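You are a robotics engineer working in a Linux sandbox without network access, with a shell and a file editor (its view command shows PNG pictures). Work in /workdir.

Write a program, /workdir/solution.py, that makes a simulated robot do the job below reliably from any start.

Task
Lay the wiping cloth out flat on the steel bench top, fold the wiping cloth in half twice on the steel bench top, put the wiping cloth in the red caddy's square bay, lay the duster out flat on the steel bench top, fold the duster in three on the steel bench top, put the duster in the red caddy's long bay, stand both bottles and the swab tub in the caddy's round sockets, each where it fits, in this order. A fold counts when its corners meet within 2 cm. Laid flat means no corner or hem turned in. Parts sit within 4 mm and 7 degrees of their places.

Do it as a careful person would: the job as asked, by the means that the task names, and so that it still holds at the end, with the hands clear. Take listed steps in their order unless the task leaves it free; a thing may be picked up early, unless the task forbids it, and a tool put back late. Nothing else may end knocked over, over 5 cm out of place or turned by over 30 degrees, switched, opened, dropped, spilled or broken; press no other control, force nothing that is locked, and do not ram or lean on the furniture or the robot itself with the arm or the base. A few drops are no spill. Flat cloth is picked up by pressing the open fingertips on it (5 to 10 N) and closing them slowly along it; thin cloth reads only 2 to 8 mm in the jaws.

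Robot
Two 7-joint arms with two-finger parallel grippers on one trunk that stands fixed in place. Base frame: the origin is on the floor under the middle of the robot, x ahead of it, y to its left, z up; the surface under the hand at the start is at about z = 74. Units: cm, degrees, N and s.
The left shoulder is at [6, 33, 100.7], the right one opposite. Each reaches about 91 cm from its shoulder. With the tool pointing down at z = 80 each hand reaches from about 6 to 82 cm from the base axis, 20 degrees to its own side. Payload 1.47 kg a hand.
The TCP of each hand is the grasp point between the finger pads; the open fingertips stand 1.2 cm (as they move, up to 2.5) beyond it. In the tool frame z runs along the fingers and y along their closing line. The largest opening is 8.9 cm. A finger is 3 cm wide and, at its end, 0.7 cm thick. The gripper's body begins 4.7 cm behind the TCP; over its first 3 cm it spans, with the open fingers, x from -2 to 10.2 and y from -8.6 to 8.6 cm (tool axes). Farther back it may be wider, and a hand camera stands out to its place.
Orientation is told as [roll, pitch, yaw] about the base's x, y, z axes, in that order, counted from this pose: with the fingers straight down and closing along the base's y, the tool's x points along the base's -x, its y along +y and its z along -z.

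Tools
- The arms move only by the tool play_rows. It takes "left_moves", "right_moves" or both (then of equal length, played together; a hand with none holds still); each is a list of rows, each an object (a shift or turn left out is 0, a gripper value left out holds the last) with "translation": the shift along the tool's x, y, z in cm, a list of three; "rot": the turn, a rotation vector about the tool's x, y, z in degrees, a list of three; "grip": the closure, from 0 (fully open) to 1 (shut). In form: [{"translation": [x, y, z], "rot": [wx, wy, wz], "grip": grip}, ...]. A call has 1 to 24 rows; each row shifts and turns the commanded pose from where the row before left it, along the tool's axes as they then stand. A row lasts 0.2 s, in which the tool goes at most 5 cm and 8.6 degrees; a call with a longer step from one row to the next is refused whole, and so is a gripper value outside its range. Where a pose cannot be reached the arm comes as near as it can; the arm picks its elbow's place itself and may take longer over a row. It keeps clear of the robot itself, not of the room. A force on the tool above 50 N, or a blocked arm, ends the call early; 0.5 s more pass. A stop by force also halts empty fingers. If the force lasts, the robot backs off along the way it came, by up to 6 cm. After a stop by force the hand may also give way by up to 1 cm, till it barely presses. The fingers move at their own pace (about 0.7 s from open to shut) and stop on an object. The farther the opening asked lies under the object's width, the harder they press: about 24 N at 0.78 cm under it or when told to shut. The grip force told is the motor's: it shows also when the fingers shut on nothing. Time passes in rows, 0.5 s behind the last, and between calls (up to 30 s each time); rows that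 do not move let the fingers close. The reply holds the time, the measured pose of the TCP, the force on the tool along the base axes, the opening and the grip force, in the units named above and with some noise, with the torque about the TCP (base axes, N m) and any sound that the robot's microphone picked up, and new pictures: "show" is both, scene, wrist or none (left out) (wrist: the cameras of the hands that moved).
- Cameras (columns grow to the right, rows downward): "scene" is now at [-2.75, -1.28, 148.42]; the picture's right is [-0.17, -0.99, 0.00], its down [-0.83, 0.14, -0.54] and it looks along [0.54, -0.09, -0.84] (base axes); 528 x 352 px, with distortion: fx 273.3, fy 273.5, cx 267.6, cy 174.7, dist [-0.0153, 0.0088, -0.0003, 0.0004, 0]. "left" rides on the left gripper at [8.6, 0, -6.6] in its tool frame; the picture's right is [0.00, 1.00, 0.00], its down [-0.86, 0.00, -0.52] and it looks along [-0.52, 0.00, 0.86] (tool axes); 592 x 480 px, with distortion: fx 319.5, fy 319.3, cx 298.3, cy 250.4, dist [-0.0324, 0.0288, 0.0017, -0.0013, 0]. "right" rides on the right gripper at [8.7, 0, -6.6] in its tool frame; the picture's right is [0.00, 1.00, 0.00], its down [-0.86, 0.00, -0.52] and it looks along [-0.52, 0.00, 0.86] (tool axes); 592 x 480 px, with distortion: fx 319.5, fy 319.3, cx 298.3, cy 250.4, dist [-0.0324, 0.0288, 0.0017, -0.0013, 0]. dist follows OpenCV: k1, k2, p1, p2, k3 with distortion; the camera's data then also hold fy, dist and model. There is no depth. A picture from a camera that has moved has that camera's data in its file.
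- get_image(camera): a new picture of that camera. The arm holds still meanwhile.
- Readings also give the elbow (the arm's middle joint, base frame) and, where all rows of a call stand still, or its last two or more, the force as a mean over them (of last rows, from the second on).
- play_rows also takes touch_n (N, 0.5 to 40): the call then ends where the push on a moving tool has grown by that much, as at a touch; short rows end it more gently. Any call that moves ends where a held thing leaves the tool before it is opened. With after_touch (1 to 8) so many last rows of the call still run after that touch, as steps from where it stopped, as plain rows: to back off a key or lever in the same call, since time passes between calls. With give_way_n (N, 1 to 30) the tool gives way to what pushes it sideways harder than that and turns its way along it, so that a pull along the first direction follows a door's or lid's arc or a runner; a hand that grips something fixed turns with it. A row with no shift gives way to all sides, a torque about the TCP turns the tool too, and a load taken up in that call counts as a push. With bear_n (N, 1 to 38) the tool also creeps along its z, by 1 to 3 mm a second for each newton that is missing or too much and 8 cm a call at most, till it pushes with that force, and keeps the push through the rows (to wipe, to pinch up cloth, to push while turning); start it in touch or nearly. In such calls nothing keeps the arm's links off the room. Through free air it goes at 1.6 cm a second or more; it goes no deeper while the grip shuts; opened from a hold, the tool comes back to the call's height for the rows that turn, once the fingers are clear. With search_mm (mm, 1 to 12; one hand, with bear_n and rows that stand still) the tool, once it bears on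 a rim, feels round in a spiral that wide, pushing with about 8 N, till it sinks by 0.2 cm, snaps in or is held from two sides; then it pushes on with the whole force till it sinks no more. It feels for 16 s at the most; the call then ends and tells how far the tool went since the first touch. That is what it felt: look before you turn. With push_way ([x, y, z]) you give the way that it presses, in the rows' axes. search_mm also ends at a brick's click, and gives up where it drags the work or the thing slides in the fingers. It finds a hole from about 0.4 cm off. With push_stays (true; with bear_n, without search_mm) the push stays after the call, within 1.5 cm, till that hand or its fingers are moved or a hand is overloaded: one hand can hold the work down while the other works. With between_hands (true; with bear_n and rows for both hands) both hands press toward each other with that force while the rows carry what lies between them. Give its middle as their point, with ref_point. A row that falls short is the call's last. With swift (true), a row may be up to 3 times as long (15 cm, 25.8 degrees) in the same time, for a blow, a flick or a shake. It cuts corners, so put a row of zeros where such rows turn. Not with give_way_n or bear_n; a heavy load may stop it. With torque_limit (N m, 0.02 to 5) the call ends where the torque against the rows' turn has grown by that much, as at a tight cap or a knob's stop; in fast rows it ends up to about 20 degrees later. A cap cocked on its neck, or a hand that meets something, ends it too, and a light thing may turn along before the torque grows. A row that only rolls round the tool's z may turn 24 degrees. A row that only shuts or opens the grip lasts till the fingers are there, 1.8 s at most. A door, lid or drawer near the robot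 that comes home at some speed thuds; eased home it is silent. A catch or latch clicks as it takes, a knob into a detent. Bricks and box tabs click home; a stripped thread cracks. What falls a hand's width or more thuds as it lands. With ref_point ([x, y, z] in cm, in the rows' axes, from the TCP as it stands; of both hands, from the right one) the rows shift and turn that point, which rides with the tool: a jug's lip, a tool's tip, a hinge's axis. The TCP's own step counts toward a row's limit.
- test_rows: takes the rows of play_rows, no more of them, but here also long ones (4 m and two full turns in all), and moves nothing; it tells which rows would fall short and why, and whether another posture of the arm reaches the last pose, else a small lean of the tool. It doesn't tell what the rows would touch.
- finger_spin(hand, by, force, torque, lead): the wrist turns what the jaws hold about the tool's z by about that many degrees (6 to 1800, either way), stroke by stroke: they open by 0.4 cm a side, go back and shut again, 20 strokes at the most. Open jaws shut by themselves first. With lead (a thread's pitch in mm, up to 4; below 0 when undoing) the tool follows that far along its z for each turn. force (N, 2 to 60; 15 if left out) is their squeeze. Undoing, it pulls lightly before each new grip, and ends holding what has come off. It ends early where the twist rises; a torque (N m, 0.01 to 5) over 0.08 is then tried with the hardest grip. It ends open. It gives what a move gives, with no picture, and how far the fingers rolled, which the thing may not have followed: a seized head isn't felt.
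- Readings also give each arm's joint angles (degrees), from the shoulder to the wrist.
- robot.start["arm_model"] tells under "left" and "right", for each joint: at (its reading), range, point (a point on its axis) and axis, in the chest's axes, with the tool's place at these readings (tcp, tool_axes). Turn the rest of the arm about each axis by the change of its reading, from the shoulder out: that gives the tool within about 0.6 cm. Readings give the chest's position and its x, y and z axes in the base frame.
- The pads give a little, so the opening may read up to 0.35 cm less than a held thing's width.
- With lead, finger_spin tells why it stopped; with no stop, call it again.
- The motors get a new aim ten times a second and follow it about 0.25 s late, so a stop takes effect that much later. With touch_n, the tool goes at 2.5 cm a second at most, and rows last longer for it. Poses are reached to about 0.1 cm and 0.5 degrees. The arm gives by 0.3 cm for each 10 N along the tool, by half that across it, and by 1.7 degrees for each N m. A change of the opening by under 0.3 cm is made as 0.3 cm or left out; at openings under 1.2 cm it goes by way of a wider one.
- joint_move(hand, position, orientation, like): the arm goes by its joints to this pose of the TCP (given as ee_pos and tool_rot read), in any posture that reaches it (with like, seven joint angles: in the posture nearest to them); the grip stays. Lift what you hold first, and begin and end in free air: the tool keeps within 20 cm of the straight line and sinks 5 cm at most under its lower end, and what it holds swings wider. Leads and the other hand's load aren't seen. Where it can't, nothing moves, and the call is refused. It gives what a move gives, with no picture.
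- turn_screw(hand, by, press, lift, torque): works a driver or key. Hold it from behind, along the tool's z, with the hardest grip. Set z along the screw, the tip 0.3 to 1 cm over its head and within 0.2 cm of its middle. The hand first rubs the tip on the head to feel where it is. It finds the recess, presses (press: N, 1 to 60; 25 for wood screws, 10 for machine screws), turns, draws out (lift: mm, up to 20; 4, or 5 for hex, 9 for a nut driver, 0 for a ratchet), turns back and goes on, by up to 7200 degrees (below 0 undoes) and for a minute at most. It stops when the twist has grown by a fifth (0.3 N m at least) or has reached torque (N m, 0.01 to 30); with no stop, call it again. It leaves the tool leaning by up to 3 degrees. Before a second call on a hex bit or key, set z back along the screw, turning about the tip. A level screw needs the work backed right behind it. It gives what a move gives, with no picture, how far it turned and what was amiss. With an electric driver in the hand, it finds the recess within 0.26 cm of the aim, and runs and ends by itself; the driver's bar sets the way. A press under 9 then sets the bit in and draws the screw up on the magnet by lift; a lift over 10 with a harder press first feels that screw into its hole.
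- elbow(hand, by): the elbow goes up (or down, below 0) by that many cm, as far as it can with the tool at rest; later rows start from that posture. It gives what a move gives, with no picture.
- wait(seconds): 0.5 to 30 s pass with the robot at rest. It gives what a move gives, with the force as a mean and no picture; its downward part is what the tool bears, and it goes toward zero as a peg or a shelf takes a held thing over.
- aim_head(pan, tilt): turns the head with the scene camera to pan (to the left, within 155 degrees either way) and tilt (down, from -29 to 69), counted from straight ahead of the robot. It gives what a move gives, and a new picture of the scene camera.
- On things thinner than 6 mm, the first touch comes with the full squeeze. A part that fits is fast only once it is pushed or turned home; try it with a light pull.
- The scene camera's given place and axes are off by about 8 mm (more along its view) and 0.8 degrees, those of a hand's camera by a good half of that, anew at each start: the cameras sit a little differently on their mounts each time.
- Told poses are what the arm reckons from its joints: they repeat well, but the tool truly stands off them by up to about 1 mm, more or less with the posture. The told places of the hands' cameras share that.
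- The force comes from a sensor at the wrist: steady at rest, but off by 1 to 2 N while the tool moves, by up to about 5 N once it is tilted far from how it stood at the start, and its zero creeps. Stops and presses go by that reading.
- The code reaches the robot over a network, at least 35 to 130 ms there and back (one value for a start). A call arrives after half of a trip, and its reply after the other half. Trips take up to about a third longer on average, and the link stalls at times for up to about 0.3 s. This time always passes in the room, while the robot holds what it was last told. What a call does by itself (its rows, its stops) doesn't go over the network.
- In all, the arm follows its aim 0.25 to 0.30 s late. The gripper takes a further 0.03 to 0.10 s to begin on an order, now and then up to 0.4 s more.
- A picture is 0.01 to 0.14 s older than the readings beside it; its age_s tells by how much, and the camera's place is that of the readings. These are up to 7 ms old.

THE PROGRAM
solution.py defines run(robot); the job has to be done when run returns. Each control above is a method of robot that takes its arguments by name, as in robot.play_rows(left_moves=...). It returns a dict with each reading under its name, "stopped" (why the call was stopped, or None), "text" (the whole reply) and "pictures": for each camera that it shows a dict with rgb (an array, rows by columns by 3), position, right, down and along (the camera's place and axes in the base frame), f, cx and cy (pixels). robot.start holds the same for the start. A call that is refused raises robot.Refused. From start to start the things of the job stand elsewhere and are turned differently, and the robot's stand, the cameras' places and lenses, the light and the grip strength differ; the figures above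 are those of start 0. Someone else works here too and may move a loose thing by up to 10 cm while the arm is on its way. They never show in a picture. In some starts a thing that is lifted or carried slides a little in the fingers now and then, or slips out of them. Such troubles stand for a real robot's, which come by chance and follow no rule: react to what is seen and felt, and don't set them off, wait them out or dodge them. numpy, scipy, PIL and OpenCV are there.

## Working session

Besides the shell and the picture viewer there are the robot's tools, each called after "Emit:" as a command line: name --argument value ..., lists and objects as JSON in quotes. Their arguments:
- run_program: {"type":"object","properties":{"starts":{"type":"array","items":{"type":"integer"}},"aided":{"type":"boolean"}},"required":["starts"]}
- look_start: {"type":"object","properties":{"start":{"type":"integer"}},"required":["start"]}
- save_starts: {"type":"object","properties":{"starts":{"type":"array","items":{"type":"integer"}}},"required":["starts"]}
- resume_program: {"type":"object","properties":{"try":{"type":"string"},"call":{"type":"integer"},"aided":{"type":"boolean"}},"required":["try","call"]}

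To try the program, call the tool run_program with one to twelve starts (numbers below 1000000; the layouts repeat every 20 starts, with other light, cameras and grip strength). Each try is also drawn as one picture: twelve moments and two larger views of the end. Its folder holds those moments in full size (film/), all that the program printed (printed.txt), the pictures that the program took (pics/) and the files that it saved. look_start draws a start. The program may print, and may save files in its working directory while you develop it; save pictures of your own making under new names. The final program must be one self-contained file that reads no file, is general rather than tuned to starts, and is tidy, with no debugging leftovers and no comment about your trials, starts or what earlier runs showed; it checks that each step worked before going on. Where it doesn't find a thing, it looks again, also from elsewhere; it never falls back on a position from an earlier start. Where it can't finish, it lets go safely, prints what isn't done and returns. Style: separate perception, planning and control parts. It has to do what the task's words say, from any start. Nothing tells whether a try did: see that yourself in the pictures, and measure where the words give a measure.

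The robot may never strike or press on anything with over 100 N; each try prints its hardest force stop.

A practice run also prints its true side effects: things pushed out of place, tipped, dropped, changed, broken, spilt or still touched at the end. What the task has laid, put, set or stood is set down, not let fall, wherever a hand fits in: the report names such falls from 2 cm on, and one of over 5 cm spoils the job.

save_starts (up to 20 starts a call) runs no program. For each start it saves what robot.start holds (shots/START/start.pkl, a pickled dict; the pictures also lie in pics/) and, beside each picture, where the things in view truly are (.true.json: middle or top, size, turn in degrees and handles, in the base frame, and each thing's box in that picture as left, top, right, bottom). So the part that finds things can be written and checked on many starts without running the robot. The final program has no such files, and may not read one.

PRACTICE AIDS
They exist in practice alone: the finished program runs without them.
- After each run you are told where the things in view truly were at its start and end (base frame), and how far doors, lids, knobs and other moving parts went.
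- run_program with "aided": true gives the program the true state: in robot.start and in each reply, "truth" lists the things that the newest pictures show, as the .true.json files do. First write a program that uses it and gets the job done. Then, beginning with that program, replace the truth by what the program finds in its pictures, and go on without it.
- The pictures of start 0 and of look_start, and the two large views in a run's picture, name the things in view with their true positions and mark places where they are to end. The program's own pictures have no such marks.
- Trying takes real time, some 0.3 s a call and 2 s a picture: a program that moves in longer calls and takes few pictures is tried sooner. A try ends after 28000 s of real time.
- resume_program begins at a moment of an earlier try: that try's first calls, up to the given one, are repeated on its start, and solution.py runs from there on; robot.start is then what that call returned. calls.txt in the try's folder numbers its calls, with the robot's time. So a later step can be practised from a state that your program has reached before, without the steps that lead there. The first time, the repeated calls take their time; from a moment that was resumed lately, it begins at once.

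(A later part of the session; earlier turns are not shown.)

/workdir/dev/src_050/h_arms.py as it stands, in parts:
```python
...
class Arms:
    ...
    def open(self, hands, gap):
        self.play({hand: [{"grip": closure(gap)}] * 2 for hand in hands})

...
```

Emit:
run_program --starts '[160,161,163,165,166,168,170,172,174,175,177,179]' --aided false

```text
start 160: the program ran to its end; ended at 920 s after 456 calls; force stops 0; side effects: none; picture: runs/050_start160/film.png
truly, at the start (base frame, cm): wiping cloth middle [32.4, 20.4, 75.8], its own corners [[28.6, 28.5, 74.2], [30.3, 18.9, 74.1], [39.1, 6.9, 74.1], [39.1, 27.9, 74.1]], 34% lying open; steel bench top top [56.0, -10.0, 74.0], turned -90.0 degrees; red caddy's square bay top [34.4, -38.0, 74.4], turned -90.0 degrees; duster middle [56.7, 19.1, 75.8], its own corners [[55.7, 29.6, 74.5], [56.5, 20.4, 74.1], [58.2, 7.1, 74.1], [54.9, 22.5, 77.9]], 24% lying open; red caddy's long bay top [40.5, -54.1, 74.4], turned -90.0 degrees; degreaser bottle middle [67.1, -54.5, 79.8], turned -174.0 degrees; swab tub middle [69.4, -25.1, 77.8], turned 173.0 degrees; primer bottle middle [79.9, -36.3, 79.0], turned -106.0 degrees; caddy middle [40.5, -44.5, 75.5], turned -90.0 degrees
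truly, at the end (base frame, cm): wiping cloth middle [35.3, -37.6, 74.8], its own corners [[41.2, -29.5, 74.5], [42.4, -30.5, 74.5], [42.6, -31.4, 75.4], [42.1, -31.5, 75.4]], 27% lying open; steel bench top top [56.0, -10.0, 74.0], turned -90.0 degrees; red caddy's square bay top [34.4, -38.0, 74.4], turned -90.0 degrees; duster middle [41.3, -53.8, 74.7], its own corners [[54.4, -57.7, 74.9], [28.3, -57.6, 74.8], [28.4, -48.7, 76.1], [54.7, -49.1, 74.5]], 35% lying open; red caddy's long bay top [40.5, -54.1, 74.4], turned -90.0 degrees; degreaser bottle middle [50.1, -31.7, 80.2], turned -64.0 degrees; swab tub middle [50.1, -38.6, 78.2], turned 75.0 degrees; primer bottle middle [50.0, -44.7, 79.4], turned 167.0 degrees; caddy middle [40.5, -44.5, 75.5], turned -90.0 degrees
Done after 35 s: find the bench and the caddy.
Done after 35 s: stand the bottles and the tub out of the way.
Done after 71 s: slide the duster out of the way.
Done after 306 s: flatten, fold and stow the wiping cloth.
Beginning anew after 527 s: the corners of the duster don't meet.
Done after 831 s: flatten, fold and stow the duster.
Done after 915 s: stand the bottles and the tub in their sockets.

start 161: the program ran to its end; ended at 674 s after 350 calls; force stops 0; side effects: none; picture: runs/050_start161/film.png
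truly, at the start (base frame, cm): wiping cloth middle [31.9, 41.5, 75.7], its own corners [[30.4, 50.2, 74.1], [28.0, 41.1, 74.1], [34.7, 30.1, 74.1], [44.9, 46.2, 74.1]], 35% lying open; steel bench top top [56.0, 10.0, 74.0], turned -90.0 degrees; red caddy's square bay top [34.4, -18.0, 74.4], turned -90.0 degrees; duster middle [57.6, 39.7, 76.0], its own corners [[57.4, 48.3, 74.3], [57.0, 40.3, 74.1], [58.4, 28.7, 74.1], [58.3, 43.8, 77.0]], 21% lying open; red caddy's long bay top [40.5, -34.1, 74.4], turned -90.0 degrees; degreaser bottle middle [64.6, -10.3, 79.8], turned -61.0 degrees; swab tub middle [71.3, -32.7, 77.8], turned 142.0 degrees; primer bottle middle [74.4, -11.6, 79.0], turned 49.0 degrees
truly, at the end (base frame, cm): wiping cloth middle [34.7, -17.9, 74.7], its own corners [[41.3, -10.8, 74.5], [42.2, -11.3, 74.7], [42.6, -11.7, 75.1], [41.2, -11.1, 75.2]], 27% lying open; steel bench top top [56.0, 10.0, 74.0], turned -90.0 degrees; red caddy's square bay top [34.4, -18.0, 74.4], turned -90.0 degrees; duster middle [40.8, -34.1, 74.9], its own corners [[52.6, -27.8, 75.6], [27.3, -31.8, 76.6], [27.8, -37.4, 75.6], [54.0, -36.3, 76.0]], 36% lying open; red caddy's long bay top [40.5, -34.1, 74.4], turned -90.0 degrees; degreaser bottle middle [50.1, -11.7, 80.2], turned 7.0 degrees; swab tub middle [50.2, -18.5, 78.2], turned 51.0 degrees; primer bottle middle [50.2, -24.5, 79.4], turned 121.0 degrees; caddy middle [40.5, -24.5, 75.5], turned -90.0 degrees
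Done after 31 s: find the bench and the caddy.
Done after 31 s: stand the bottles and the tub out of the way.
Done after 52 s: slide the duster out of the way.
Done after 268 s: flatten, fold and stow the wiping cloth.
Done after 586 s: flatten, fold and stow the duster.
Done after 669 s: stand the bottles and the tub in their sockets.

start 163: the program ran to its end; ended at 1412 s after 674 calls; force stops 0; side effects: none; picture: runs/050_start163/film.png
truly, at the start (base frame, cm): wiping cloth middle [32.1, 29.5, 75.6], its own corners [[29.8, 38.1, 74.1], [27.4, 27.8, 74.1], [32.5, 15.9, 74.1], [43.6, 35.8, 74.1]], 34% lying open; steel bench top top [56.0, 0.0, 74.0], turned -90.0 degrees; red caddy's square bay top [34.4, -28.0, 74.4], turned -90.0 degrees; duster middle [55.9, 25.1, 75.8], its own corners [[54.3, 34.2, 74.5], [55.4, 25.6, 74.1], [55.7, 14.0, 74.1], [56.5, 29.2, 77.5]], 21% lying open; red caddy's long bay top [40.5, -44.1, 74.4], turned -90.0 degrees; degreaser bottle middle [70.7, -11.7, 79.8], turned 52.0 degrees; swab tub middle [71.8, -37.6, 77.8], turned 20.0 degrees; primer bottle middle [70.4, -48.1, 79.0], turned -56.0 degrees; caddy middle [40.5, -34.5, 75.5], turned -90.0 degrees
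truly, at the end (base frame, cm): wiping cloth middle [35.5, -27.1, 74.8], its own corners [[42.4, -19.9, 75.0], [41.6, -21.0, 77.3], [41.8, -19.8, 74.5], [42.3, -20.3, 74.5]], 26% lying open; steel bench top top [56.0, 0.0, 74.0], turned -90.0 degrees; red caddy's square bay top [34.4, -28.0, 74.4], turned -90.0 degrees; duster middle [41.5, -44.4, 74.8], its own corners [[54.7, -39.6, 75.4], [54.5, -48.6, 74.7], [28.3, -47.6, 75.8], [28.8, -39.3, 74.5]], 36% lying open; red caddy's long bay top [40.5, -44.1, 74.4], turned -90.0 degrees; degreaser bottle middle [50.2, -21.9, 80.2], turned 116.0 degrees; swab tub middle [50.2, -28.5, 78.2], turned -65.0 degrees; primer bottle middle [50.2, -34.7, 79.4], turned -88.0 degrees; caddy middle [40.5, -34.5, 75.5], turned -90.0 degrees
Done after 32 s: find the bench and the caddy.
Done after 52 s: stand the bottles and the tub out of the way.
Done after 75 s: slide the duster out of the way.
Beginning anew after 209 s: the corners of the wiping cloth don't meet.
Beginning anew after 534 s: the corners of the wiping cloth don't meet.
Done after 952 s: flatten, fold and stow the wiping cloth.
Done after 1323 s: flatten, fold and stow the duster.
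Done after 1406 s: stand the bottles and the tub in their sockets.

start 165: the program ran to its end; ended at 1613 s after 734 calls; force stops 1, the hardest at 50 N; side effects: none; picture: runs/050_start165/film.png
truly, at the start (base frame, cm): wiping cloth middle [32.2, 36.7, 75.9], its own corners [[28.9, 45.6, 74.1], [26.5, 35.2, 74.1], [37.4, 26.6, 74.1], [45.3, 42.9, 74.1]], 34% lying open; steel bench top top [56.0, 10.0, 74.0], turned -90.0 degrees; red caddy's square bay top [34.4, -18.0, 74.4], turned -90.0 degrees; duster middle [58.1, 33.0, 76.0], its own corners [[59.1, 42.1, 74.4], [57.7, 34.2, 74.2], [53.5, 22.6, 74.1], [59.9, 36.1, 78.1]], 20% lying open; red caddy's long bay top [40.5, -34.1, 74.4], turned -90.0 degrees; degreaser bottle middle [63.7, 1.5, 79.8], turned -33.0 degrees; swab tub middle [64.1, -38.6, 77.8], turned 16.0 degrees; primer bottle middle [73.3, -14.2, 79.0], turned 170.0 degrees; caddy middle [40.5, -24.5, 75.5], turned -90.0 degrees
truly, at the end (base frame, cm): wiping cloth middle [40.0, 9.0, 74.7], its own corners [[56.6, 0.1, 75.1], [37.7, -4.3, 74.1], [22.6, 12.5, 75.7], [46.0, 25.2, 75.6]], 77% lying open; steel bench top top [56.0, 10.0, 74.0], turned -90.0 degrees; red caddy's square bay top [34.8, -19.5, 74.4], turned -92.0 degrees; duster middle [56.5, 60.6, 75.5], its own corners [[57.6, 70.3, 74.9], [55.8, 61.9, 74.2], [51.9, 50.0, 74.1], [57.7, 64.2, 75.6]], 22% lying open; red caddy's long bay top [40.4, -35.8, 74.4], turned -92.0 degrees; degreaser bottle middle [64.5, -18.5, 79.8], turned -50.0 degrees; swab tub middle [64.1, -38.6, 77.8], turned 16.0 degrees; primer bottle middle [73.3, -14.2, 79.0], turned 170.0 degrees; caddy middle [40.7, -26.2, 75.5], turned -92.0 degrees
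Done after 34 s: find the bench and the caddy.
Done after 58 s: stand the bottles and the tub out of the way.
Done after 81 s: slide the duster out of the way.
Beginning anew after 273 s: the corners of the wiping cloth don't meet.
Beginning anew after 1048 s: the wiping cloth had to be put down: it slipped.
Stopped: the job takes too long. Not done: flatten, fold and stow the wiping cloth; flatten, fold and stow the duster; stand the bottles and the tub in their sockets.

start 166: the program ran to its end; ended at 855 s after 417 calls; force stops 0; side effects: none; picture: runs/050_start166/film.png
truly, at the start (base frame, cm): wiping cloth middle [38.0, 18.5, 75.7], its own corners [[35.0, 26.6, 74.1], [35.2, 17.2, 74.1], [42.5, 8.4, 74.1], [50.5, 24.4, 74.1]], 34% lying open; steel bench top top [61.0, -5.0, 74.0], turned -90.0 degrees; red caddy's square bay top [39.4, -33.0, 74.4], turned -90.0 degrees; duster middle [61.1, 17.4, 75.9], its own corners [[65.5, 25.9, 74.5], [61.7, 17.6, 74.1], [58.6, 7.8, 74.1], [61.7, 20.0, 79.5]], 21% lying open; red caddy's long bay top [45.5, -49.1, 74.4], turned -90.0 degrees; degreaser bottle middle [72.3, -29.5, 79.8], turned 176.0 degrees; swab tub middle [69.2, -13.2, 77.8], turned 158.0 degrees; primer bottle middle [72.5, -40.7, 79.0], turned 174.0 degrees; caddy middle [45.5, -39.5, 75.5], turned -90.0 degrees
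truly, at the end (base frame, cm): wiping cloth middle [40.1, -32.4, 74.8], its own corners [[46.1, -25.0, 74.5], [46.6, -25.7, 74.6], [47.5, -25.3, 75.6], [46.5, -24.9, 75.3]], 26% lying open; steel bench top top [61.0, -5.0, 74.0], turned -90.0 degrees; red caddy's square bay top [39.4, -32.9, 74.4], turned -90.0 degrees; duster middle [46.2, -49.1, 74.8], its own corners [[59.5, -53.0, 75.6], [33.2, -53.0, 74.8], [33.3, -43.4, 74.7], [58.9, -44.2, 74.7]], 38% lying open; red caddy's long bay top [45.5, -49.0, 74.4], turned -90.0 degrees; degreaser bottle middle [55.1, -26.7, 80.2], turned -97.0 degrees; swab tub middle [55.1, -33.5, 78.2], turned 49.0 degrees; primer bottle middle [55.2, -39.6, 79.4], turned 91.0 degrees; caddy middle [45.5, -39.5, 75.5], turned -90.0 degrees
Done after 33 s: find the bench and the caddy.
Done after 58 s: stand the bottles and the tub out of the way.
Done after 80 s: slide the duster out of the way.
Done after 319 s: flatten, fold and stow the wiping cloth.
Done after 767 s: flatten, fold and stow the duster.
Done after 850 s: stand the bottles and the tub in their sockets.

start 168: the program ran to its end; ended at 1358 s after 654 calls; force stops 0; side effects: none; picture: runs/050_start168/film.png
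truly, at the start (base frame, cm): wiping cloth middle [31.7, 26.9, 75.9], its own corners [[30.5, 35.7, 74.1], [30.3, 26.2, 74.1], [34.8, 16.7, 74.1], [42.2, 31.1, 74.1]], 31% lying open; steel bench top top [56.0, 0.0, 74.0], turned -90.0 degrees; red caddy's square bay top [34.4, -28.0, 74.4], turned -90.0 degrees; duster middle [54.0, 24.2, 75.9], its own corners [[55.7, 33.5, 74.4], [53.5, 24.9, 74.2], [55.0, 13.9, 74.1], [54.6, 27.2, 78.1]], 22% lying open; red caddy's long bay top [40.5, -44.1, 74.4], turned -90.0 degrees; degreaser bottle middle [66.0, -45.6, 79.8], turned 165.0 degrees; swab tub middle [72.6, -22.2, 77.8], turned -99.0 degrees; primer bottle middle [81.6, -29.8, 79.0], turned -12.0 degrees; caddy middle [40.5, -34.5, 75.5], turned -90.0 degrees
truly, at the end (base frame, cm): wiping cloth middle [35.1, -27.7, 74.8], its own corners [[42.1, -21.5, 75.8], [41.4, -20.5, 74.5], [42.3, -20.2, 74.5], [42.3, -21.6, 75.6]], 27% lying open; steel bench top top [56.0, 0.0, 74.0], turned -90.0 degrees; red caddy's square bay top [34.4, -28.0, 74.4], turned -90.0 degrees; duster middle [41.1, -44.0, 74.8], its own corners [[53.9, -38.1, 74.5], [54.1, -47.7, 75.0], [27.7, -47.7, 75.0], [27.8, -39.9, 74.5]], 39% lying open; red caddy's long bay top [40.5, -44.1, 74.4], turned -90.0 degrees; degreaser bottle middle [50.2, -21.8, 80.2], turned -93.0 degrees; swab tub middle [50.2, -28.5, 78.2], turned 162.0 degrees; primer bottle middle [50.2, -34.7, 79.4], turned -104.0 degrees; caddy middle [40.5, -34.5, 75.5], turned -90.0 degrees
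Done after 34 s: find the bench and the caddy.
Done after 34 s: stand the bottles and the tub out of the way.
Done after 56 s: slide the duster out of the way.
Beginning anew after 422 s: the corners of the wiping cloth don't meet.
Done after 885 s: flatten, fold and stow the wiping cloth.
Done after 1270 s: flatten, fold and stow the duster.
Done after 1353 s: stand the bottles and the tub in their sockets.

start 170: the program ran to its end; ended at 922 s after 452 calls; force stops 0; side effects: none; picture: runs/050_start170/film.png
truly, at the start (base frame, cm): wiping cloth middle [38.2, 34.0, 75.7], its own corners [[35.6, 41.6, 74.1], [36.0, 32.5, 74.1], [43.3, 24.0, 74.1], [48.6, 41.2, 74.1]], 31% lying open; steel bench top top [61.0, 5.0, 74.0], turned -90.0 degrees; red caddy's square bay top [39.4, -23.0, 74.4], turned -90.0 degrees; duster middle [64.8, 31.3, 75.8], its own corners [[62.9, 40.7, 74.5], [63.4, 32.0, 74.1], [67.8, 22.0, 74.1], [65.6, 35.3, 77.6]], 20% lying open; red caddy's long bay top [45.5, -39.1, 74.4], turned -90.0 degrees; degreaser bottle middle [56.2, 0.4, 79.8], turned 112.0 degrees; swab tub middle [71.8, -33.4, 77.8], turned 39.0 degrees; primer bottle middle [80.7, -31.4, 79.0], turned 163.0 degrees
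truly, at the end (base frame, cm): wiping cloth middle [40.2, -22.2, 74.9], its own corners [[47.3, -15.7, 75.2], [47.3, -15.5, 74.5], [43.2, -15.4, 74.5], [46.7, -15.3, 75.7]], 26% lying open; steel bench top top [61.0, 5.0, 74.0], turned -90.0 degrees; red caddy's square bay top [39.4, -22.9, 74.4], turned -90.0 degrees; duster middle [46.4, -39.4, 74.7], its own corners [[59.8, -43.0, 75.1], [33.7, -43.2, 74.9], [33.6, -34.2, 75.4], [59.6, -35.1, 75.6]], 35% lying open; red caddy's long bay top [45.5, -39.0, 74.4], turned -90.0 degrees; degreaser bottle middle [55.1, -16.7, 80.2], turned 169.0 degrees; swab tub middle [55.1, -23.6, 78.2], turned -51.0 degrees; primer bottle middle [55.2, -29.5, 79.4], turned -108.0 degrees; caddy middle [45.5, -29.5, 75.5], turned -90.0 degrees
Done after 33 s: find the bench and the caddy.
Done after 57 s: stand the bottles and the tub out of the way.
Done after 78 s: slide the duster out of the way.
Done after 467 s: flatten, fold and stow the wiping cloth.
Done after 833 s: flatten, fold and stow the duster.
Done after 917 s: stand the bottles and the tub in their sockets.

start 172: the program ran to its end; ended at 1607 s after 769 calls; force stops 0; side effects: none; picture: runs/050_start172/film.png
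truly, at the start (base frame, cm): wiping cloth middle [38.3, 19.9, 75.5], its own corners [[37.3, 28.1, 74.1], [32.3, 20.2, 74.1], [40.8, 7.7, 74.1], [49.7, 23.9, 74.1]], 35% lying open; steel bench top top [61.0, -5.0, 74.0], turned -90.0 degrees; red caddy's square bay top [39.4, -33.0, 74.4], turned -90.0 degrees; duster middle [60.5, 26.9, 76.0], its own corners [[62.7, 35.9, 74.5], [60.0, 27.8, 74.1], [59.6, 16.8, 74.1], [61.6, 30.2, 78.1]], 20% lying open; red caddy's long bay top [45.5, -49.1, 74.4], turned -90.0 degrees; degreaser bottle middle [71.6, -14.4, 79.8], turned 91.0 degrees; swab tub middle [73.6, -37.9, 77.8], turned 63.0 degrees; primer bottle middle [69.9, -25.4, 79.0], turned -21.0 degrees; caddy middle [45.5, -39.5, 75.5], turned -90.0 degrees
truly, at the end (base frame, cm): wiping cloth middle [40.1, -32.9, 74.8], its own corners [[46.0, -25.2, 74.5], [47.5, -26.3, 74.5], [47.7, -26.4, 75.0], [46.9, -26.0, 75.1]], 27% lying open; steel bench top top [61.0, -5.0, 74.0], turned -90.0 degrees; red caddy's square bay top [39.4, -33.0, 74.4], turned -90.0 degrees; duster middle [43.9, 3.6, 74.3], its own corners [[34.2, 18.1, 74.9], [58.7, 13.4, 74.3], [53.6, -12.5, 74.3], [29.7, -4.7, 75.7]], 95% lying open; red caddy's long bay top [45.5, -49.1, 74.4], turned -90.0 degrees; degreaser bottle middle [65.5, -62.4, 79.8], turned 49.0 degrees; swab tub middle [73.6, -37.9, 77.8], turned 63.0 degrees; primer bottle middle [69.9, -25.4, 79.0], turned -21.0 degrees; caddy middle [45.5, -39.5, 75.5], turned -90.0 degrees
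Done after 37 s: find the bench and the caddy.
Done after 79 s: stand the bottles and the tub out of the way.
Done after 100 s: slide the duster out of the way.
Done after 361 s: flatten, fold and stow the wiping cloth.
Beginning anew after 747 s: the corners of the duster don't meet.
Stopped: the job takes too long. Not done: flatten, fold and stow the duster; stand the bottles and the tub in their sockets.

start 174: the program ran to its end; ended at 733 s after 370 calls; force stops 0; side effects: none; picture: runs/050_start174/film.png
truly, at the start (base frame, cm): wiping cloth middle [32.6, 29.0, 75.6], its own corners [[32.1, 38.0, 74.1], [29.4, 28.9, 74.1], [36.0, 18.1, 74.2], [43.8, 33.3, 74.1]], 36% lying open; steel bench top top [56.0, 0.0, 74.0], turned -90.0 degrees; red caddy's square bay top [34.4, -28.0, 74.4], turned -90.0 degrees; duster middle [59.5, 29.9, 75.7], its own corners [[59.7, 39.9, 74.3], [58.7, 31.6, 74.2], [57.3, 18.5, 74.1], [59.7, 33.1, 77.6]], 22% lying open; red caddy's long bay top [40.5, -44.1, 74.4], turned -90.0 degrees; degreaser bottle middle [65.3, -48.3, 79.8], turned -27.0 degrees; swab tub middle [65.7, -19.2, 77.8], turned -65.0 degrees; primer bottle middle [75.1, -36.6, 79.0], turned -72.0 degrees; caddy middle [40.5, -34.5, 75.5], turned -90.0 degrees
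truly, at the end (base frame, cm): wiping cloth middle [35.2, -27.3, 74.8], its own corners [[42.0, -20.6, 75.8], [41.9, -20.0, 75.3], [40.0, -22.5, 74.5], [41.4, -20.9, 77.5]], 25% lying open; steel bench top top [56.0, 0.0, 74.0], turned -90.0 degrees; red caddy's square bay top [34.4, -28.0, 74.4], turned -90.0 degrees; duster middle [41.1, -44.0, 74.8], its own corners [[54.1, -38.2, 74.6], [28.2, -40.6, 76.0], [27.9, -47.4, 74.9], [54.2, -47.8, 74.9]], 36% lying open; red caddy's long bay top [40.5, -44.1, 74.4], turned -90.0 degrees; degreaser bottle middle [50.1, -21.8, 80.2], turned 78.0 degrees; swab tub middle [50.0, -28.7, 78.2], turned -170.0 degrees; primer bottle middle [50.0, -34.8, 79.4], turned -159.0 degrees; caddy middle [40.5, -34.6, 75.5], turned -90.0 degrees
Done after 34 s: find the bench and the caddy.
Done after 34 s: stand the bottles and the tub out of the way.
Done after 55 s: slide the duster out of the way.
Done after 372 s: flatten, fold and stow the wiping cloth.
Done after 645 s: flatten, fold and stow the duster.
Done after 728 s: stand the bottles and the tub in their sockets.

start 175: the program ran to its end; ended at 907 s after 443 calls; force stops 0; side effects: none; picture: runs/050_start175/film.png
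truly, at the start (base frame, cm): wiping cloth middle [42.0, 41.5, 75.5], its own corners [[41.5, 50.1, 74.1], [38.3, 40.8, 74.1], [39.2, 26.9, 74.1], [54.4, 43.9, 74.1]], 36% lying open; steel bench top top [66.0, 15.0, 74.0], turned -90.0 degrees; red caddy's square bay top [44.4, -12.9, 74.4], turned -90.0 degrees; duster middle [68.7, 40.3, 75.8], its own corners [[71.8, 49.1, 74.3], [68.8, 40.9, 74.1], [66.5, 29.9, 74.1], [70.5, 43.8, 77.5]], 22% lying open; red caddy's long bay top [50.5, -29.0, 74.4], turned -90.0 degrees; degreaser bottle middle [73.2, -32.6, 79.8], turned -39.0 degrees; swab tub middle [79.9, -0.6, 77.8], turned 35.0 degrees; primer bottle middle [72.6, -17.6, 79.0], turned 81.0 degrees
truly, at the end (base frame, cm): wiping cloth middle [45.3, -12.3, 74.7], its own corners [[51.1, -4.7, 74.5], [52.2, -5.0, 74.5], [52.2, -5.1, 75.1], [51.8, -5.1, 75.2]], 26% lying open; steel bench top top [66.0, 15.0, 74.0], turned -90.0 degrees; red caddy's square bay top [44.4, -13.0, 74.4], turned -90.0 degrees; duster middle [51.3, -29.2, 74.8], its own corners [[64.6, -24.8, 74.9], [64.1, -32.9, 74.7], [37.9, -32.3, 75.3], [38.8, -24.2, 74.8]], 35% lying open; red caddy's long bay top [50.5, -29.1, 74.4], turned -90.0 degrees; degreaser bottle middle [60.1, -6.8, 80.2], turned 51.0 degrees; swab tub middle [60.1, -13.4, 78.2], turned 101.0 degrees; caddy middle [50.5, -19.5, 75.5], turned -90.0 degrees
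Done after 35 s: find the bench and the caddy.
Done after 54 s: stand the bottles and the tub out of the way.
Done after 78 s: slide the duster out of the way.
Done after 333 s: flatten, fold and stow the wiping cloth.
Done after 816 s: flatten, fold and stow the duster.
Done after 901 s: stand the bottles and the tub in their sockets.

start 177: the program ran to its end; ended at 822 s after 410 calls; force stops 0; side effects: none; picture: runs/050_start177/film.png
truly, at the start (base frame, cm): wiping cloth middle [37.4, 23.3, 75.7], its own corners [[36.0, 31.8, 74.1], [35.4, 22.6, 74.1], [38.5, 10.8, 74.1], [49.5, 27.4, 74.1]], 36% lying open; steel bench top top [61.0, 0.0, 74.0], turned -90.0 degrees; red caddy's square bay top [39.4, -28.0, 74.4], turned -90.0 degrees; duster middle [68.1, 31.7, 75.7], its own corners [[66.6, 42.3, 74.3], [66.5, 32.8, 74.1], [65.4, 20.0, 74.1], [67.3, 34.6, 78.9]], 24% lying open; red caddy's long bay top [45.5, -44.1, 74.4], turned -90.0 degrees; degreaser bottle middle [66.5, -9.4, 79.8], turned 148.0 degrees; swab tub middle [82.2, -17.6, 77.8], turned 15.0 degrees; primer bottle middle [67.1, -27.2, 79.0], turned 53.0 degrees; caddy middle [45.5, -34.5, 75.5], turned -90.0 degrees
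truly, at the end (base frame, cm): wiping cloth middle [39.5, -27.4, 75.1], its own corners [[43.7, -20.0, 74.5], [45.1, -20.7, 74.5], [47.2, -19.5, 75.0], [45.9, -19.7, 75.1]], 25% lying open; steel bench top top [61.0, 0.0, 74.0], turned -90.0 degrees; red caddy's square bay top [39.4, -28.0, 74.4], turned -90.0 degrees; duster middle [45.9, -45.4, 75.1], its own corners [[59.5, -49.6, 75.4], [58.4, -41.7, 75.7], [32.6, -39.7, 74.5], [33.6, -47.7, 76.2]], 37% lying open; red caddy's long bay top [45.5, -44.1, 74.4], turned -90.0 degrees; degreaser bottle middle [55.1, -21.7, 80.2], turned -143.0 degrees; swab tub middle [55.1, -28.5, 78.2], turned 94.0 degrees; primer bottle middle [55.1, -34.6, 79.4], turned -45.0 degrees; caddy middle [45.5, -34.5, 75.5], turned -90.0 degrees
Done after 35 s: find the bench and the caddy.
Done after 63 s: stand the bottles and the tub out of the way.
Done after 85 s: slide the duster out of the way.
Done after 354 s: flatten, fold and stow the wiping cloth.
Done after 734 s: flatten, fold and stow the duster.
Done after 816 s: stand the bottles and the tub in their sockets.

start 179: the program ran to its end; ended at 1001 s after 539 calls; force stops 0; side effects: none; picture: runs/050_start179/film.png
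truly, at the start (base frame, cm): wiping cloth middle [38.4, 20.0, 75.6], its own corners [[35.6, 29.5, 74.2], [35.1, 18.6, 74.1], [43.2, 9.9, 74.1], [52.2, 22.2, 74.1]], 35% lying open; steel bench top top [61.0, -5.0, 74.0], turned -90.0 degrees; red caddy's square bay top [39.4, -33.0, 74.4], turned -90.0 degrees; duster middle [61.3, 25.9, 75.8], its own corners [[64.1, 34.9, 74.5], [62.0, 26.0, 74.1], [63.6, 14.2, 74.6], [62.3, 28.9, 79.3]], 25% lying open; red caddy's long bay top [45.5, -49.1, 74.4], turned -90.0 degrees; degreaser bottle middle [67.7, -55.6, 79.8], turned 13.0 degrees; swab tub middle [60.6, -12.4, 77.8], turned -145.0 degrees; primer bottle middle [65.9, -27.4, 79.0], turned -29.0 degrees; caddy middle [45.5, -39.5, 75.5], turned -90.0 degrees
truly, at the end (base frame, cm): wiping cloth middle [40.3, -32.5, 74.8], its own corners [[46.6, -24.8, 74.5], [47.4, -25.3, 74.8], [47.3, -27.0, 76.4], [47.0, -26.0, 76.7]], 26% lying open; steel bench top top [61.0, -5.0, 74.0], turned -90.0 degrees; red caddy's square bay top [39.4, -33.0, 74.4], turned -90.0 degrees; duster middle [46.1, -49.1, 74.8], its own corners [[59.1, -44.1, 74.9], [34.9, -45.5, 77.1], [33.2, -52.4, 75.9], [59.1, -52.7, 75.5]], 36% lying open; red caddy's long bay top [45.5, -49.1, 74.4], turned -90.0 degrees; degreaser bottle middle [55.2, -26.9, 80.2], turned 58.0 degrees; swab tub middle [55.2, -33.5, 78.2], turned -79.0 degrees; primer bottle middle [55.2, -39.7, 79.4], turned -109.0 degrees; caddy middle [45.5, -39.5, 75.5], turned -90.0 degrees
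Done after 34 s: find the bench and the caddy.
Done after 128 s: stand the bottles and the tub out of the way.
Done after 150 s: slide the duster out of the way.
Done after 404 s: flatten, fold and stow the wiping cloth.
Done after 718 s: flatten, fold and stow the duster.
Put off: there is no way to stand the degreaser bottle up.
Trying again: still out of a socket: degreaser bottle.
Put off: the degreaser bottle can't be stood up.
Trying again: still out of a socket: degreaser bottle.
Done after 995 s: stand the bottles and the tub in their sockets.
```

```bash
cd /workdir; cat > dev/endstat.py <<'EOF'
import numpy as np
B={160:[[41.2,-29.5,74.5],[42.4,-30.5,74.5],[42.6,-31.4,75.4],[42.1,-31.5,75.4]],161:[[41.3,-10.8,74.5],[42.2,-11.3,74.7],[42.6,-11.7,75.1],[41.2,-11.1,75.2]],
163:[[42.4,-19.9,75.0],[41.6,-21.0,77.3],[41.8,-19.8,74.5],[42.3,-20.3,74.5]],166:[[46.1,-25.0,74.5],[46.6,-25.7,74.6],[47.5,-25.3,75.6],[46.5,-24.9,75.3]],
168:[[42.1,-21.5,75.8],[41.4,-20.5,74.5],[42.3,-20.2,74.5],[42.3,-21.6,75.6]],170:[[47.3,-15.7,75.2],[47.3,-15.5,74.5],[43.2,-15.4,74.5],[46.7,-15.3,75.7]],
174:[[42.0,-20.6,75.8],[41.9,-20.0,75.3],[40.0,-22.5,74.5],[41.4,-20.9,77.5]],175:[[51.1,-4.7,74.5],[52.2,-5.0,74.5],[52.2,-5.1,75.1],[51.8,-5.1,75.2]],
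177:[[43.7,-20.0,74.5],[45.1,-20.7,74.5],[47.2,-19.5,75.0],[45.9,-19.7,75.1]],179:[[46.6,-24.8,74.5],[47.4,-25.3,74.8],[47.3,-27.0,76.4],[47.0,-26.0,76.7]]}
for s,c in B.items():
    c=np.array(c); d=c[:,None]-c
    print(s,'plan %.1f'%np.linalg.norm(d[...,:2],axis=2).max(),'3d %.1f'%np.linalg.norm(d,axis=2).max())
EOF
python3 dev/endstat.py; ls runs/050_start175 runs/050_start175/film; grep -n -i "stop\|force" runs/050_start165/calls.txt | head; python3 - <<'EOF'
import cv2,glob,numpy as np
ims=[]
for s in (160,161,163,166,168,170,174,175,177,179,165,172):
    im=cv2.imread(f'/workdir/runs/050_start{s}/film.png'); 
    if s==160: print(im.shape)
    fs=sorted(glob.glob(f'/workdir/runs/050_start{s}/pics/*_right.png')); im=cv2.resize(cv2.imread(fs[-1]),None,fx=.66,fy=.66)
    cv2.putText(im,str(s),(5,22),0,0.8,(0,255,255),2); ims.append(im)
cv2.imwrite('/workdir/dev/m1.png',np.vstack([np.hstack(ims[i:i+4]) for i in (0,4,8)]))
EOF
```

```text
160 plan 2.4 3d 2.5
161 plan 1.6 3d 1.7
163 plan 1.4 3d 3.1
166 plan 1.4 3d 1.8
168 plan 1.4 3d 1.8
170 plan 4.1 3d 4.2
174 plan 3.1 3d 3.7
175 plan 1.2 3d 1.3
177 plan 3.5 3d 3.6
179 plan 2.3 3d 3.0
runs/050_start175:
calls.txt
film
film.png
pics
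printed.txt
solution.py

runs/050_start175/film:
00_0s.png
01_34s.png
02_72s.png
03_106s.png
04_158s.png
05_226s.png
06_350s.png
07_486s.png
08_603s.png
09_713s.png
10_834s.png
11_907s.png
(1000, 1280, 3)
```

View /workdir/dev/m1.png

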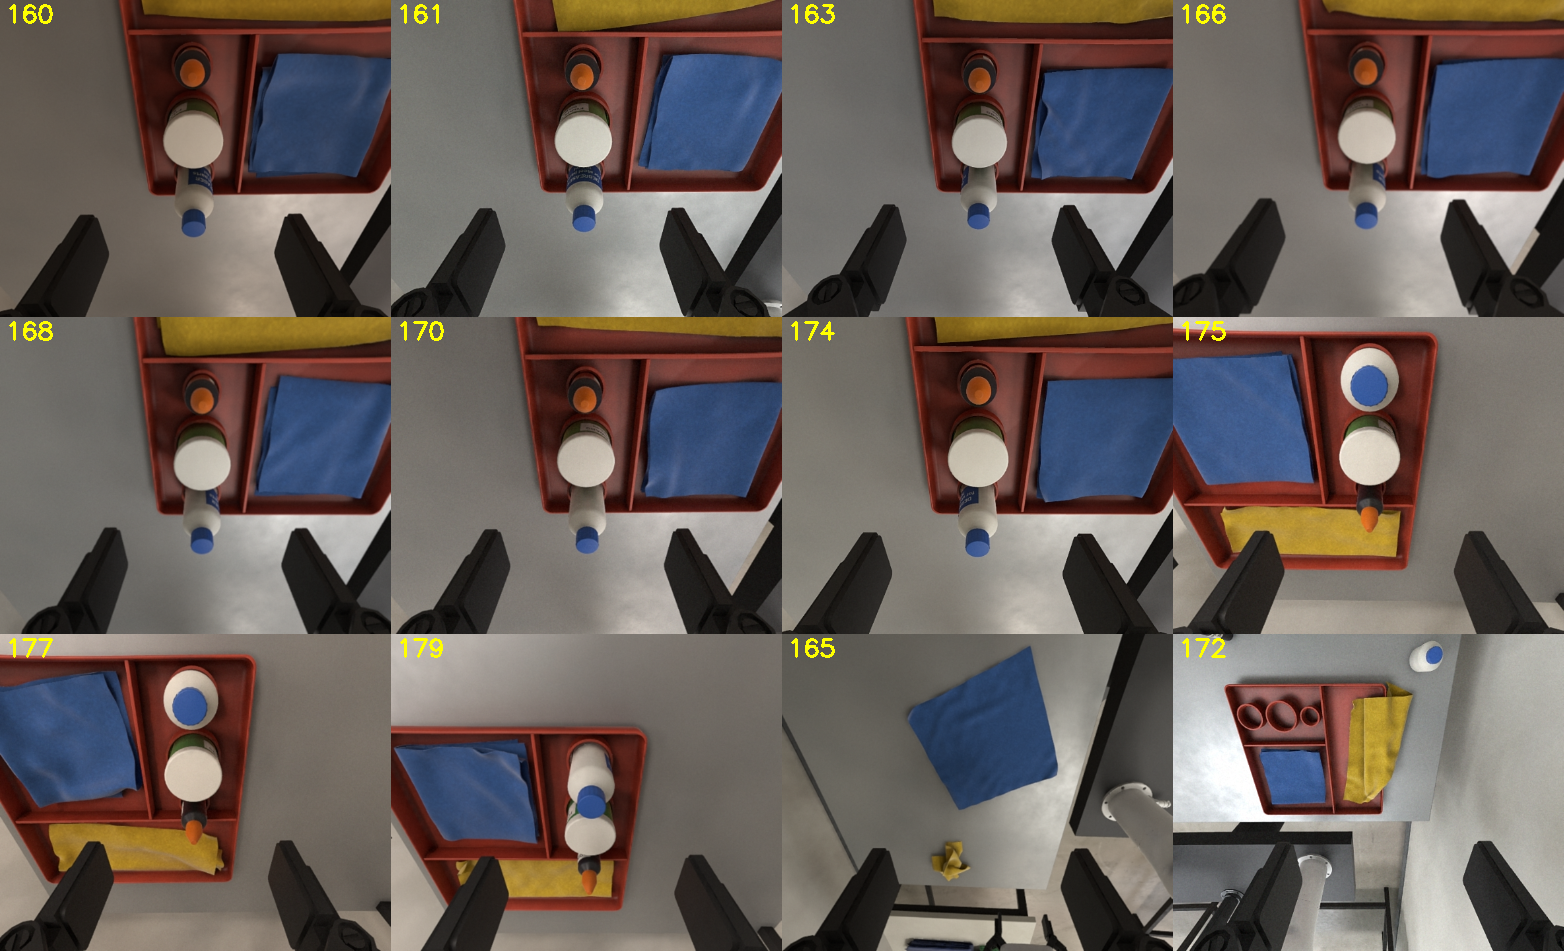

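View /workdir/runs/050_start175/film.png

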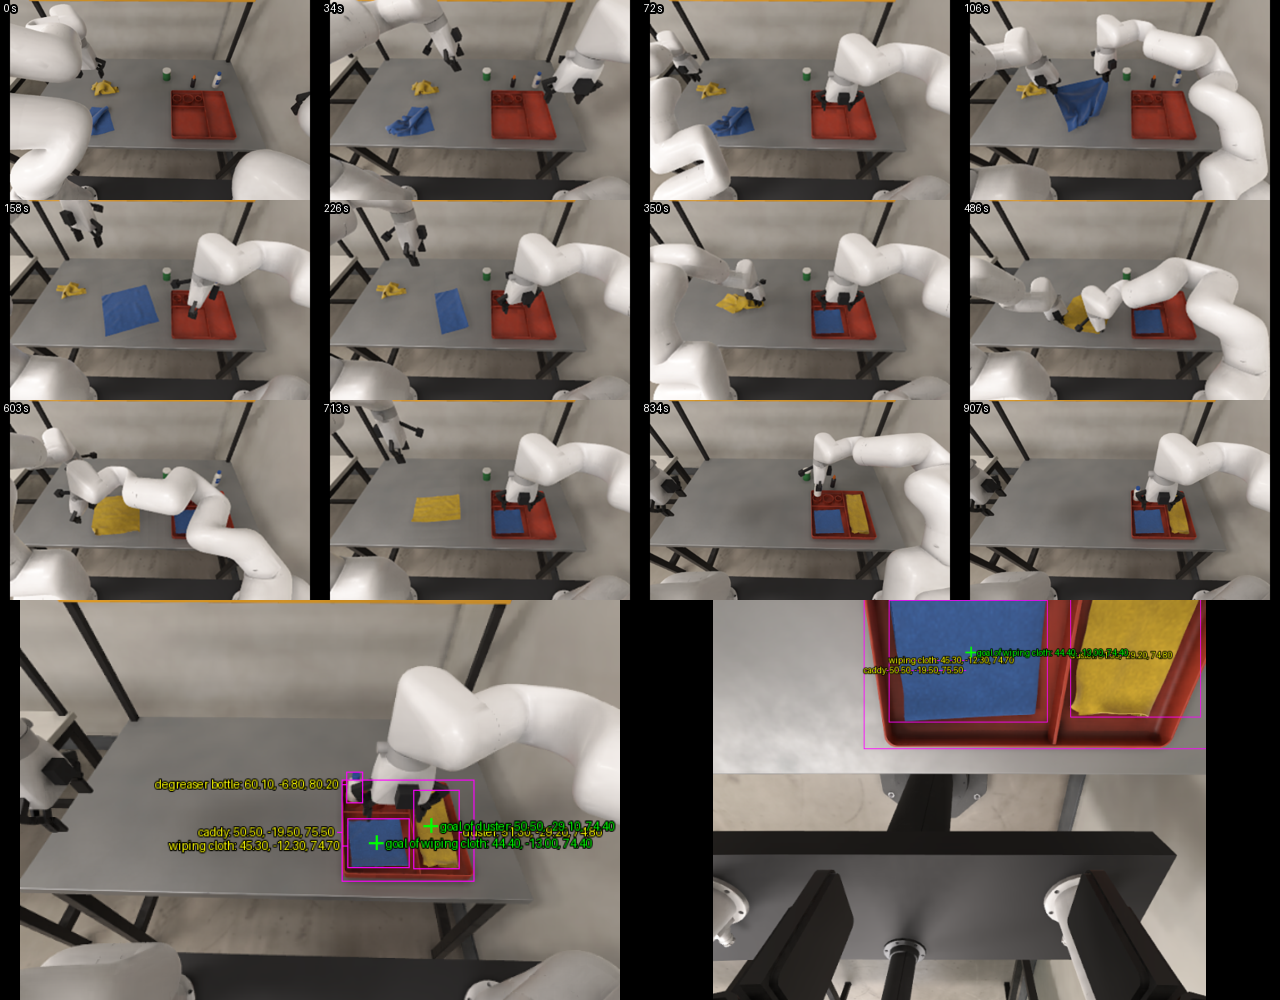

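View /workdir/runs/050_start179/film.png

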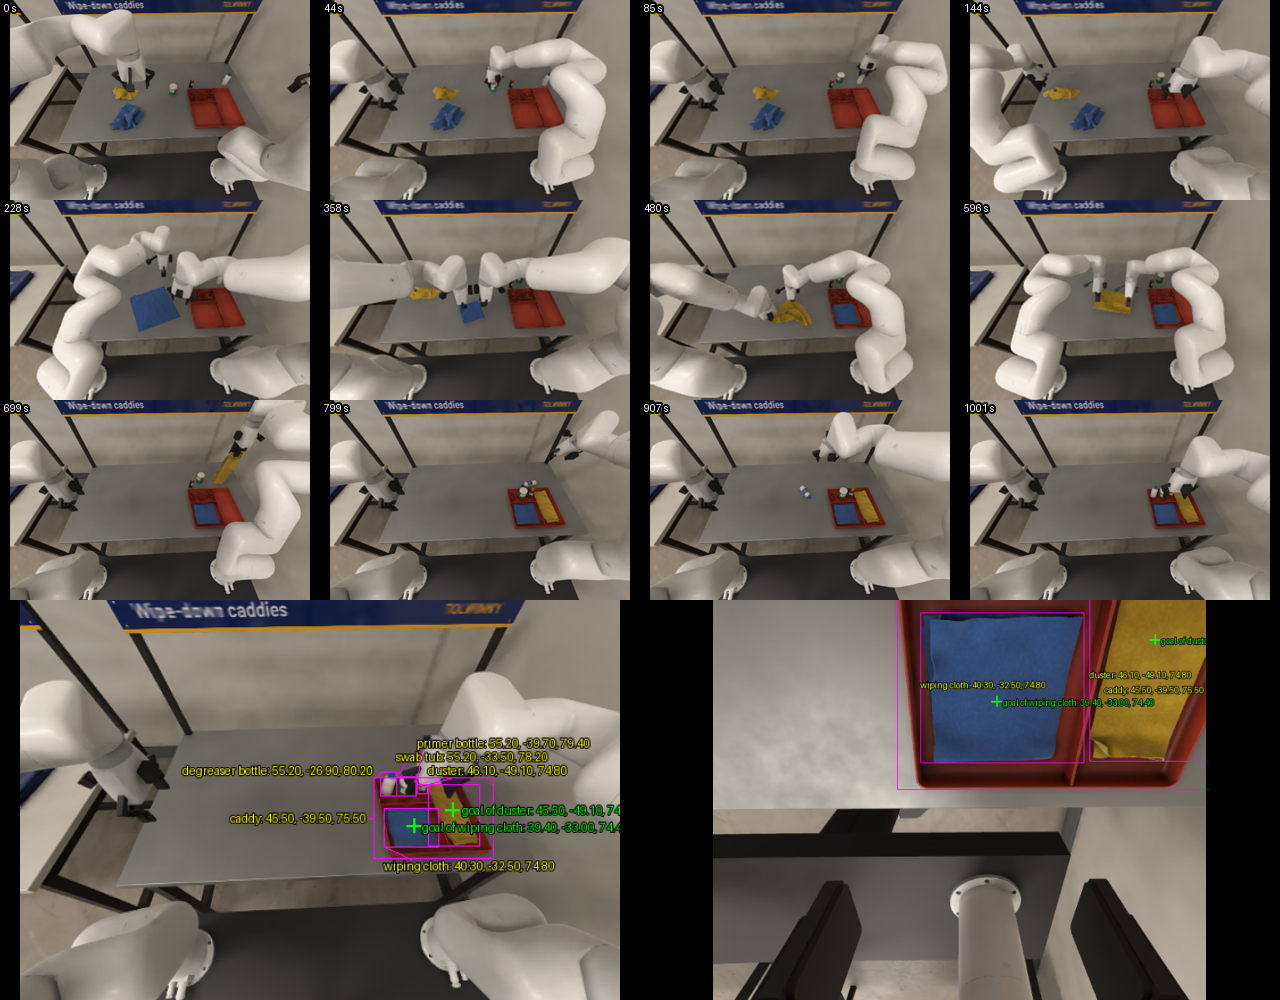

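View /workdir/runs/050_start165/film.png

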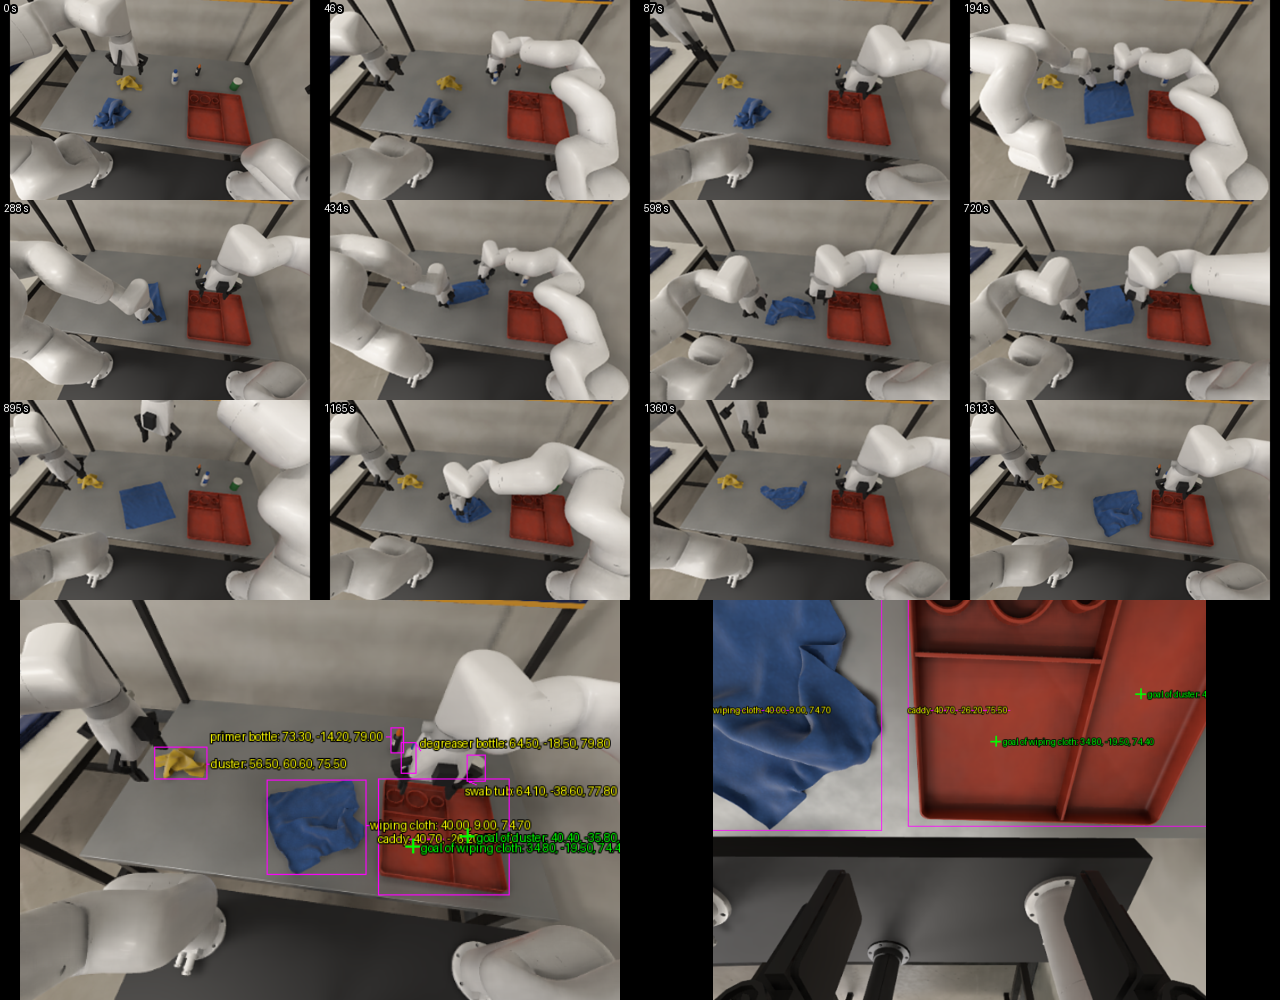

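```bash
cd /workdir; python3 - <<'EOF'
import cv2,glob,numpy as np
def times(s): return {int(l.split()[0]):float(l.split()[1]) for l in open(f'runs/050_start{s}/calls.txt') if l.split()[0].isdigit()}
ims=[]
fs=sorted(glob.glob('runs/050_start179/pics/*.png'))
print([f.split('/')[-1][:-4] for f in fs[:50]])
sel=[f for f in fs if 'right' in f and 30<int(f.split('/')[-1][:3])<135][:12]
f2=sorted(glob.glob('runs/050_start172/pics/*.png'))
last=[f for f in f2 if 'right' in f][-1]; i=f2.index(last); sel+=f2[i-5:i+1]
for f in sel:
    im=cv2.resize(cv2.imread(f),(266,216)); cv2.putText(im,f[14:17]+' '+f.split('/')[-1][:-4],(5,18),0,0.55,(0,255,255),2); ims.append(im)
ims+=[ims[0]*0]*(-len(ims)%6)
cv2.imwrite('dev/m1.png',np.vstack([np.hstack(ims[i:i+6]) for i in range(0,len(ims),6)]))
EOF
grep -n "def plan_stow" -A22 src/*.py | cut -d- -f3-; grep -n "def path_into_bay" -A14 src/*.py | cut -d- -f3-
```

```text
['000_left', '000_right', '000_scene', '002_scene', '005_right', '009_right', '011_right', '014_right', '017_right', '024_left', '028_left', '030_right', '038_scene', '045_right', '053_scene', '093_right', '095_right', '097_right', '104_scene', '110_scene', '112_left', '116_left', '124_left', '125_scene', '127_left', '131_left', '153_left', '157_left', '165_left', '169_left', '179_left', '182_right', '187_left', '204_left', '207_left', '230_left', '231_scene', '234_left', '242_scene', '251_right', '254_left', '257_left', '264_left', '268_left', '284_left', '288_left', '308_left', '312_left', '322_left', '327_left']
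src/g_clothplan.py:363:def plan_stow(quad, cloth, caddy, nip):
    """Grips on an edge of a folded cloth, the way out over that edge and the length that hangs from them.

    A square is taken by its near edge, with both hands if they can. A strip is taken by its right end."""
    target, way = caddy.place(cloth.bay.middle), toward(caddy.turn + 180)
    square = cloth.folded[0] == cloth.folded[1]
    first, second, out, length = fold_line(quad, 1.0, toward(cloth.heading + (180 if square else -90)))
    line, edge = unit(second - first), (first + second) / 2
    holds = [by_side(first + 2.3 * line, second - 2.3 * line)] * square + [{"right": edge}]
    hang, swing = length - nip.depth, wrap(heading(way) - heading(out))

    def there(hand, pose, along=0.0, up=0.0):
        side = (pose.xy - edge) @ across(out)
        return Pose(at(target + along * way + side * across(way), TABLE + up), pose.yaw + swing,
                    apart(pose.lean, 0) * toward(heading(pose.lean) + swing))

    def reaching(hand, poses, slack):
        highest = [there(hand, pose, -length / 2, hang + 4) for pose in poses]
        lacking = [apart(within_reach(hand, pose).lean, pose.lean) for pose in highest]
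        return [pose for pose, lean in zip(poses, lacking) if lean <= min(lacking) + slack]

    for spots, slack in itertools.product(holds, (3, 7, 13, 50)):
        grips = easiest_grips({hand: reaching(hand, edge_poses(hand, spot, out, nip), slack) for hand, spot in spots.items()}, there)
src/g_clothplan.py:391:def path_into_bay(caddy, cloth, hang):
    """Points along which a hanging cloth is let down behind the far wall of its bay and then drawn in over it."""
    middle, way = caddy.place(cloth.bay.middle), toward(caddy.turn + 180)
    behind, dip = (2.8, 1.6) if cloth.bay is LONG_BAY else (1.4, 0.3)
    start = at(middle - way * (cloth.bay.half[0] + behind), RIM + hang - dip)
    run = at(middle + way * (hang - cloth.folded[0] / 2 + 0.3), CADDY_FLOOR + 1.0) - start
    return [start + [0, 0, dip + 3.0]] + [start + run * [along, along, down] for along, down in
                                          ((0, 0), (0.24, 0.07), (0.5, 0.3), (0.76, 0.68), (0.92, 0.96), (1, 1))]


def peeling_stroke(patch):
    """For a cloth that lies folded corner to corner: a place on the upper corner and a shift that bares the lower one."""
    size, corners = cv2.minEnclosingTriangle(patch.outline.astype(np.float32)[:, None])
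    apex, a, b = max((np.roll(corners[:, 0], k, 0) for k in range(3)), key=lambda three: apart(three[1], three[2]))
    if patch.area < 0.8 * size:
```

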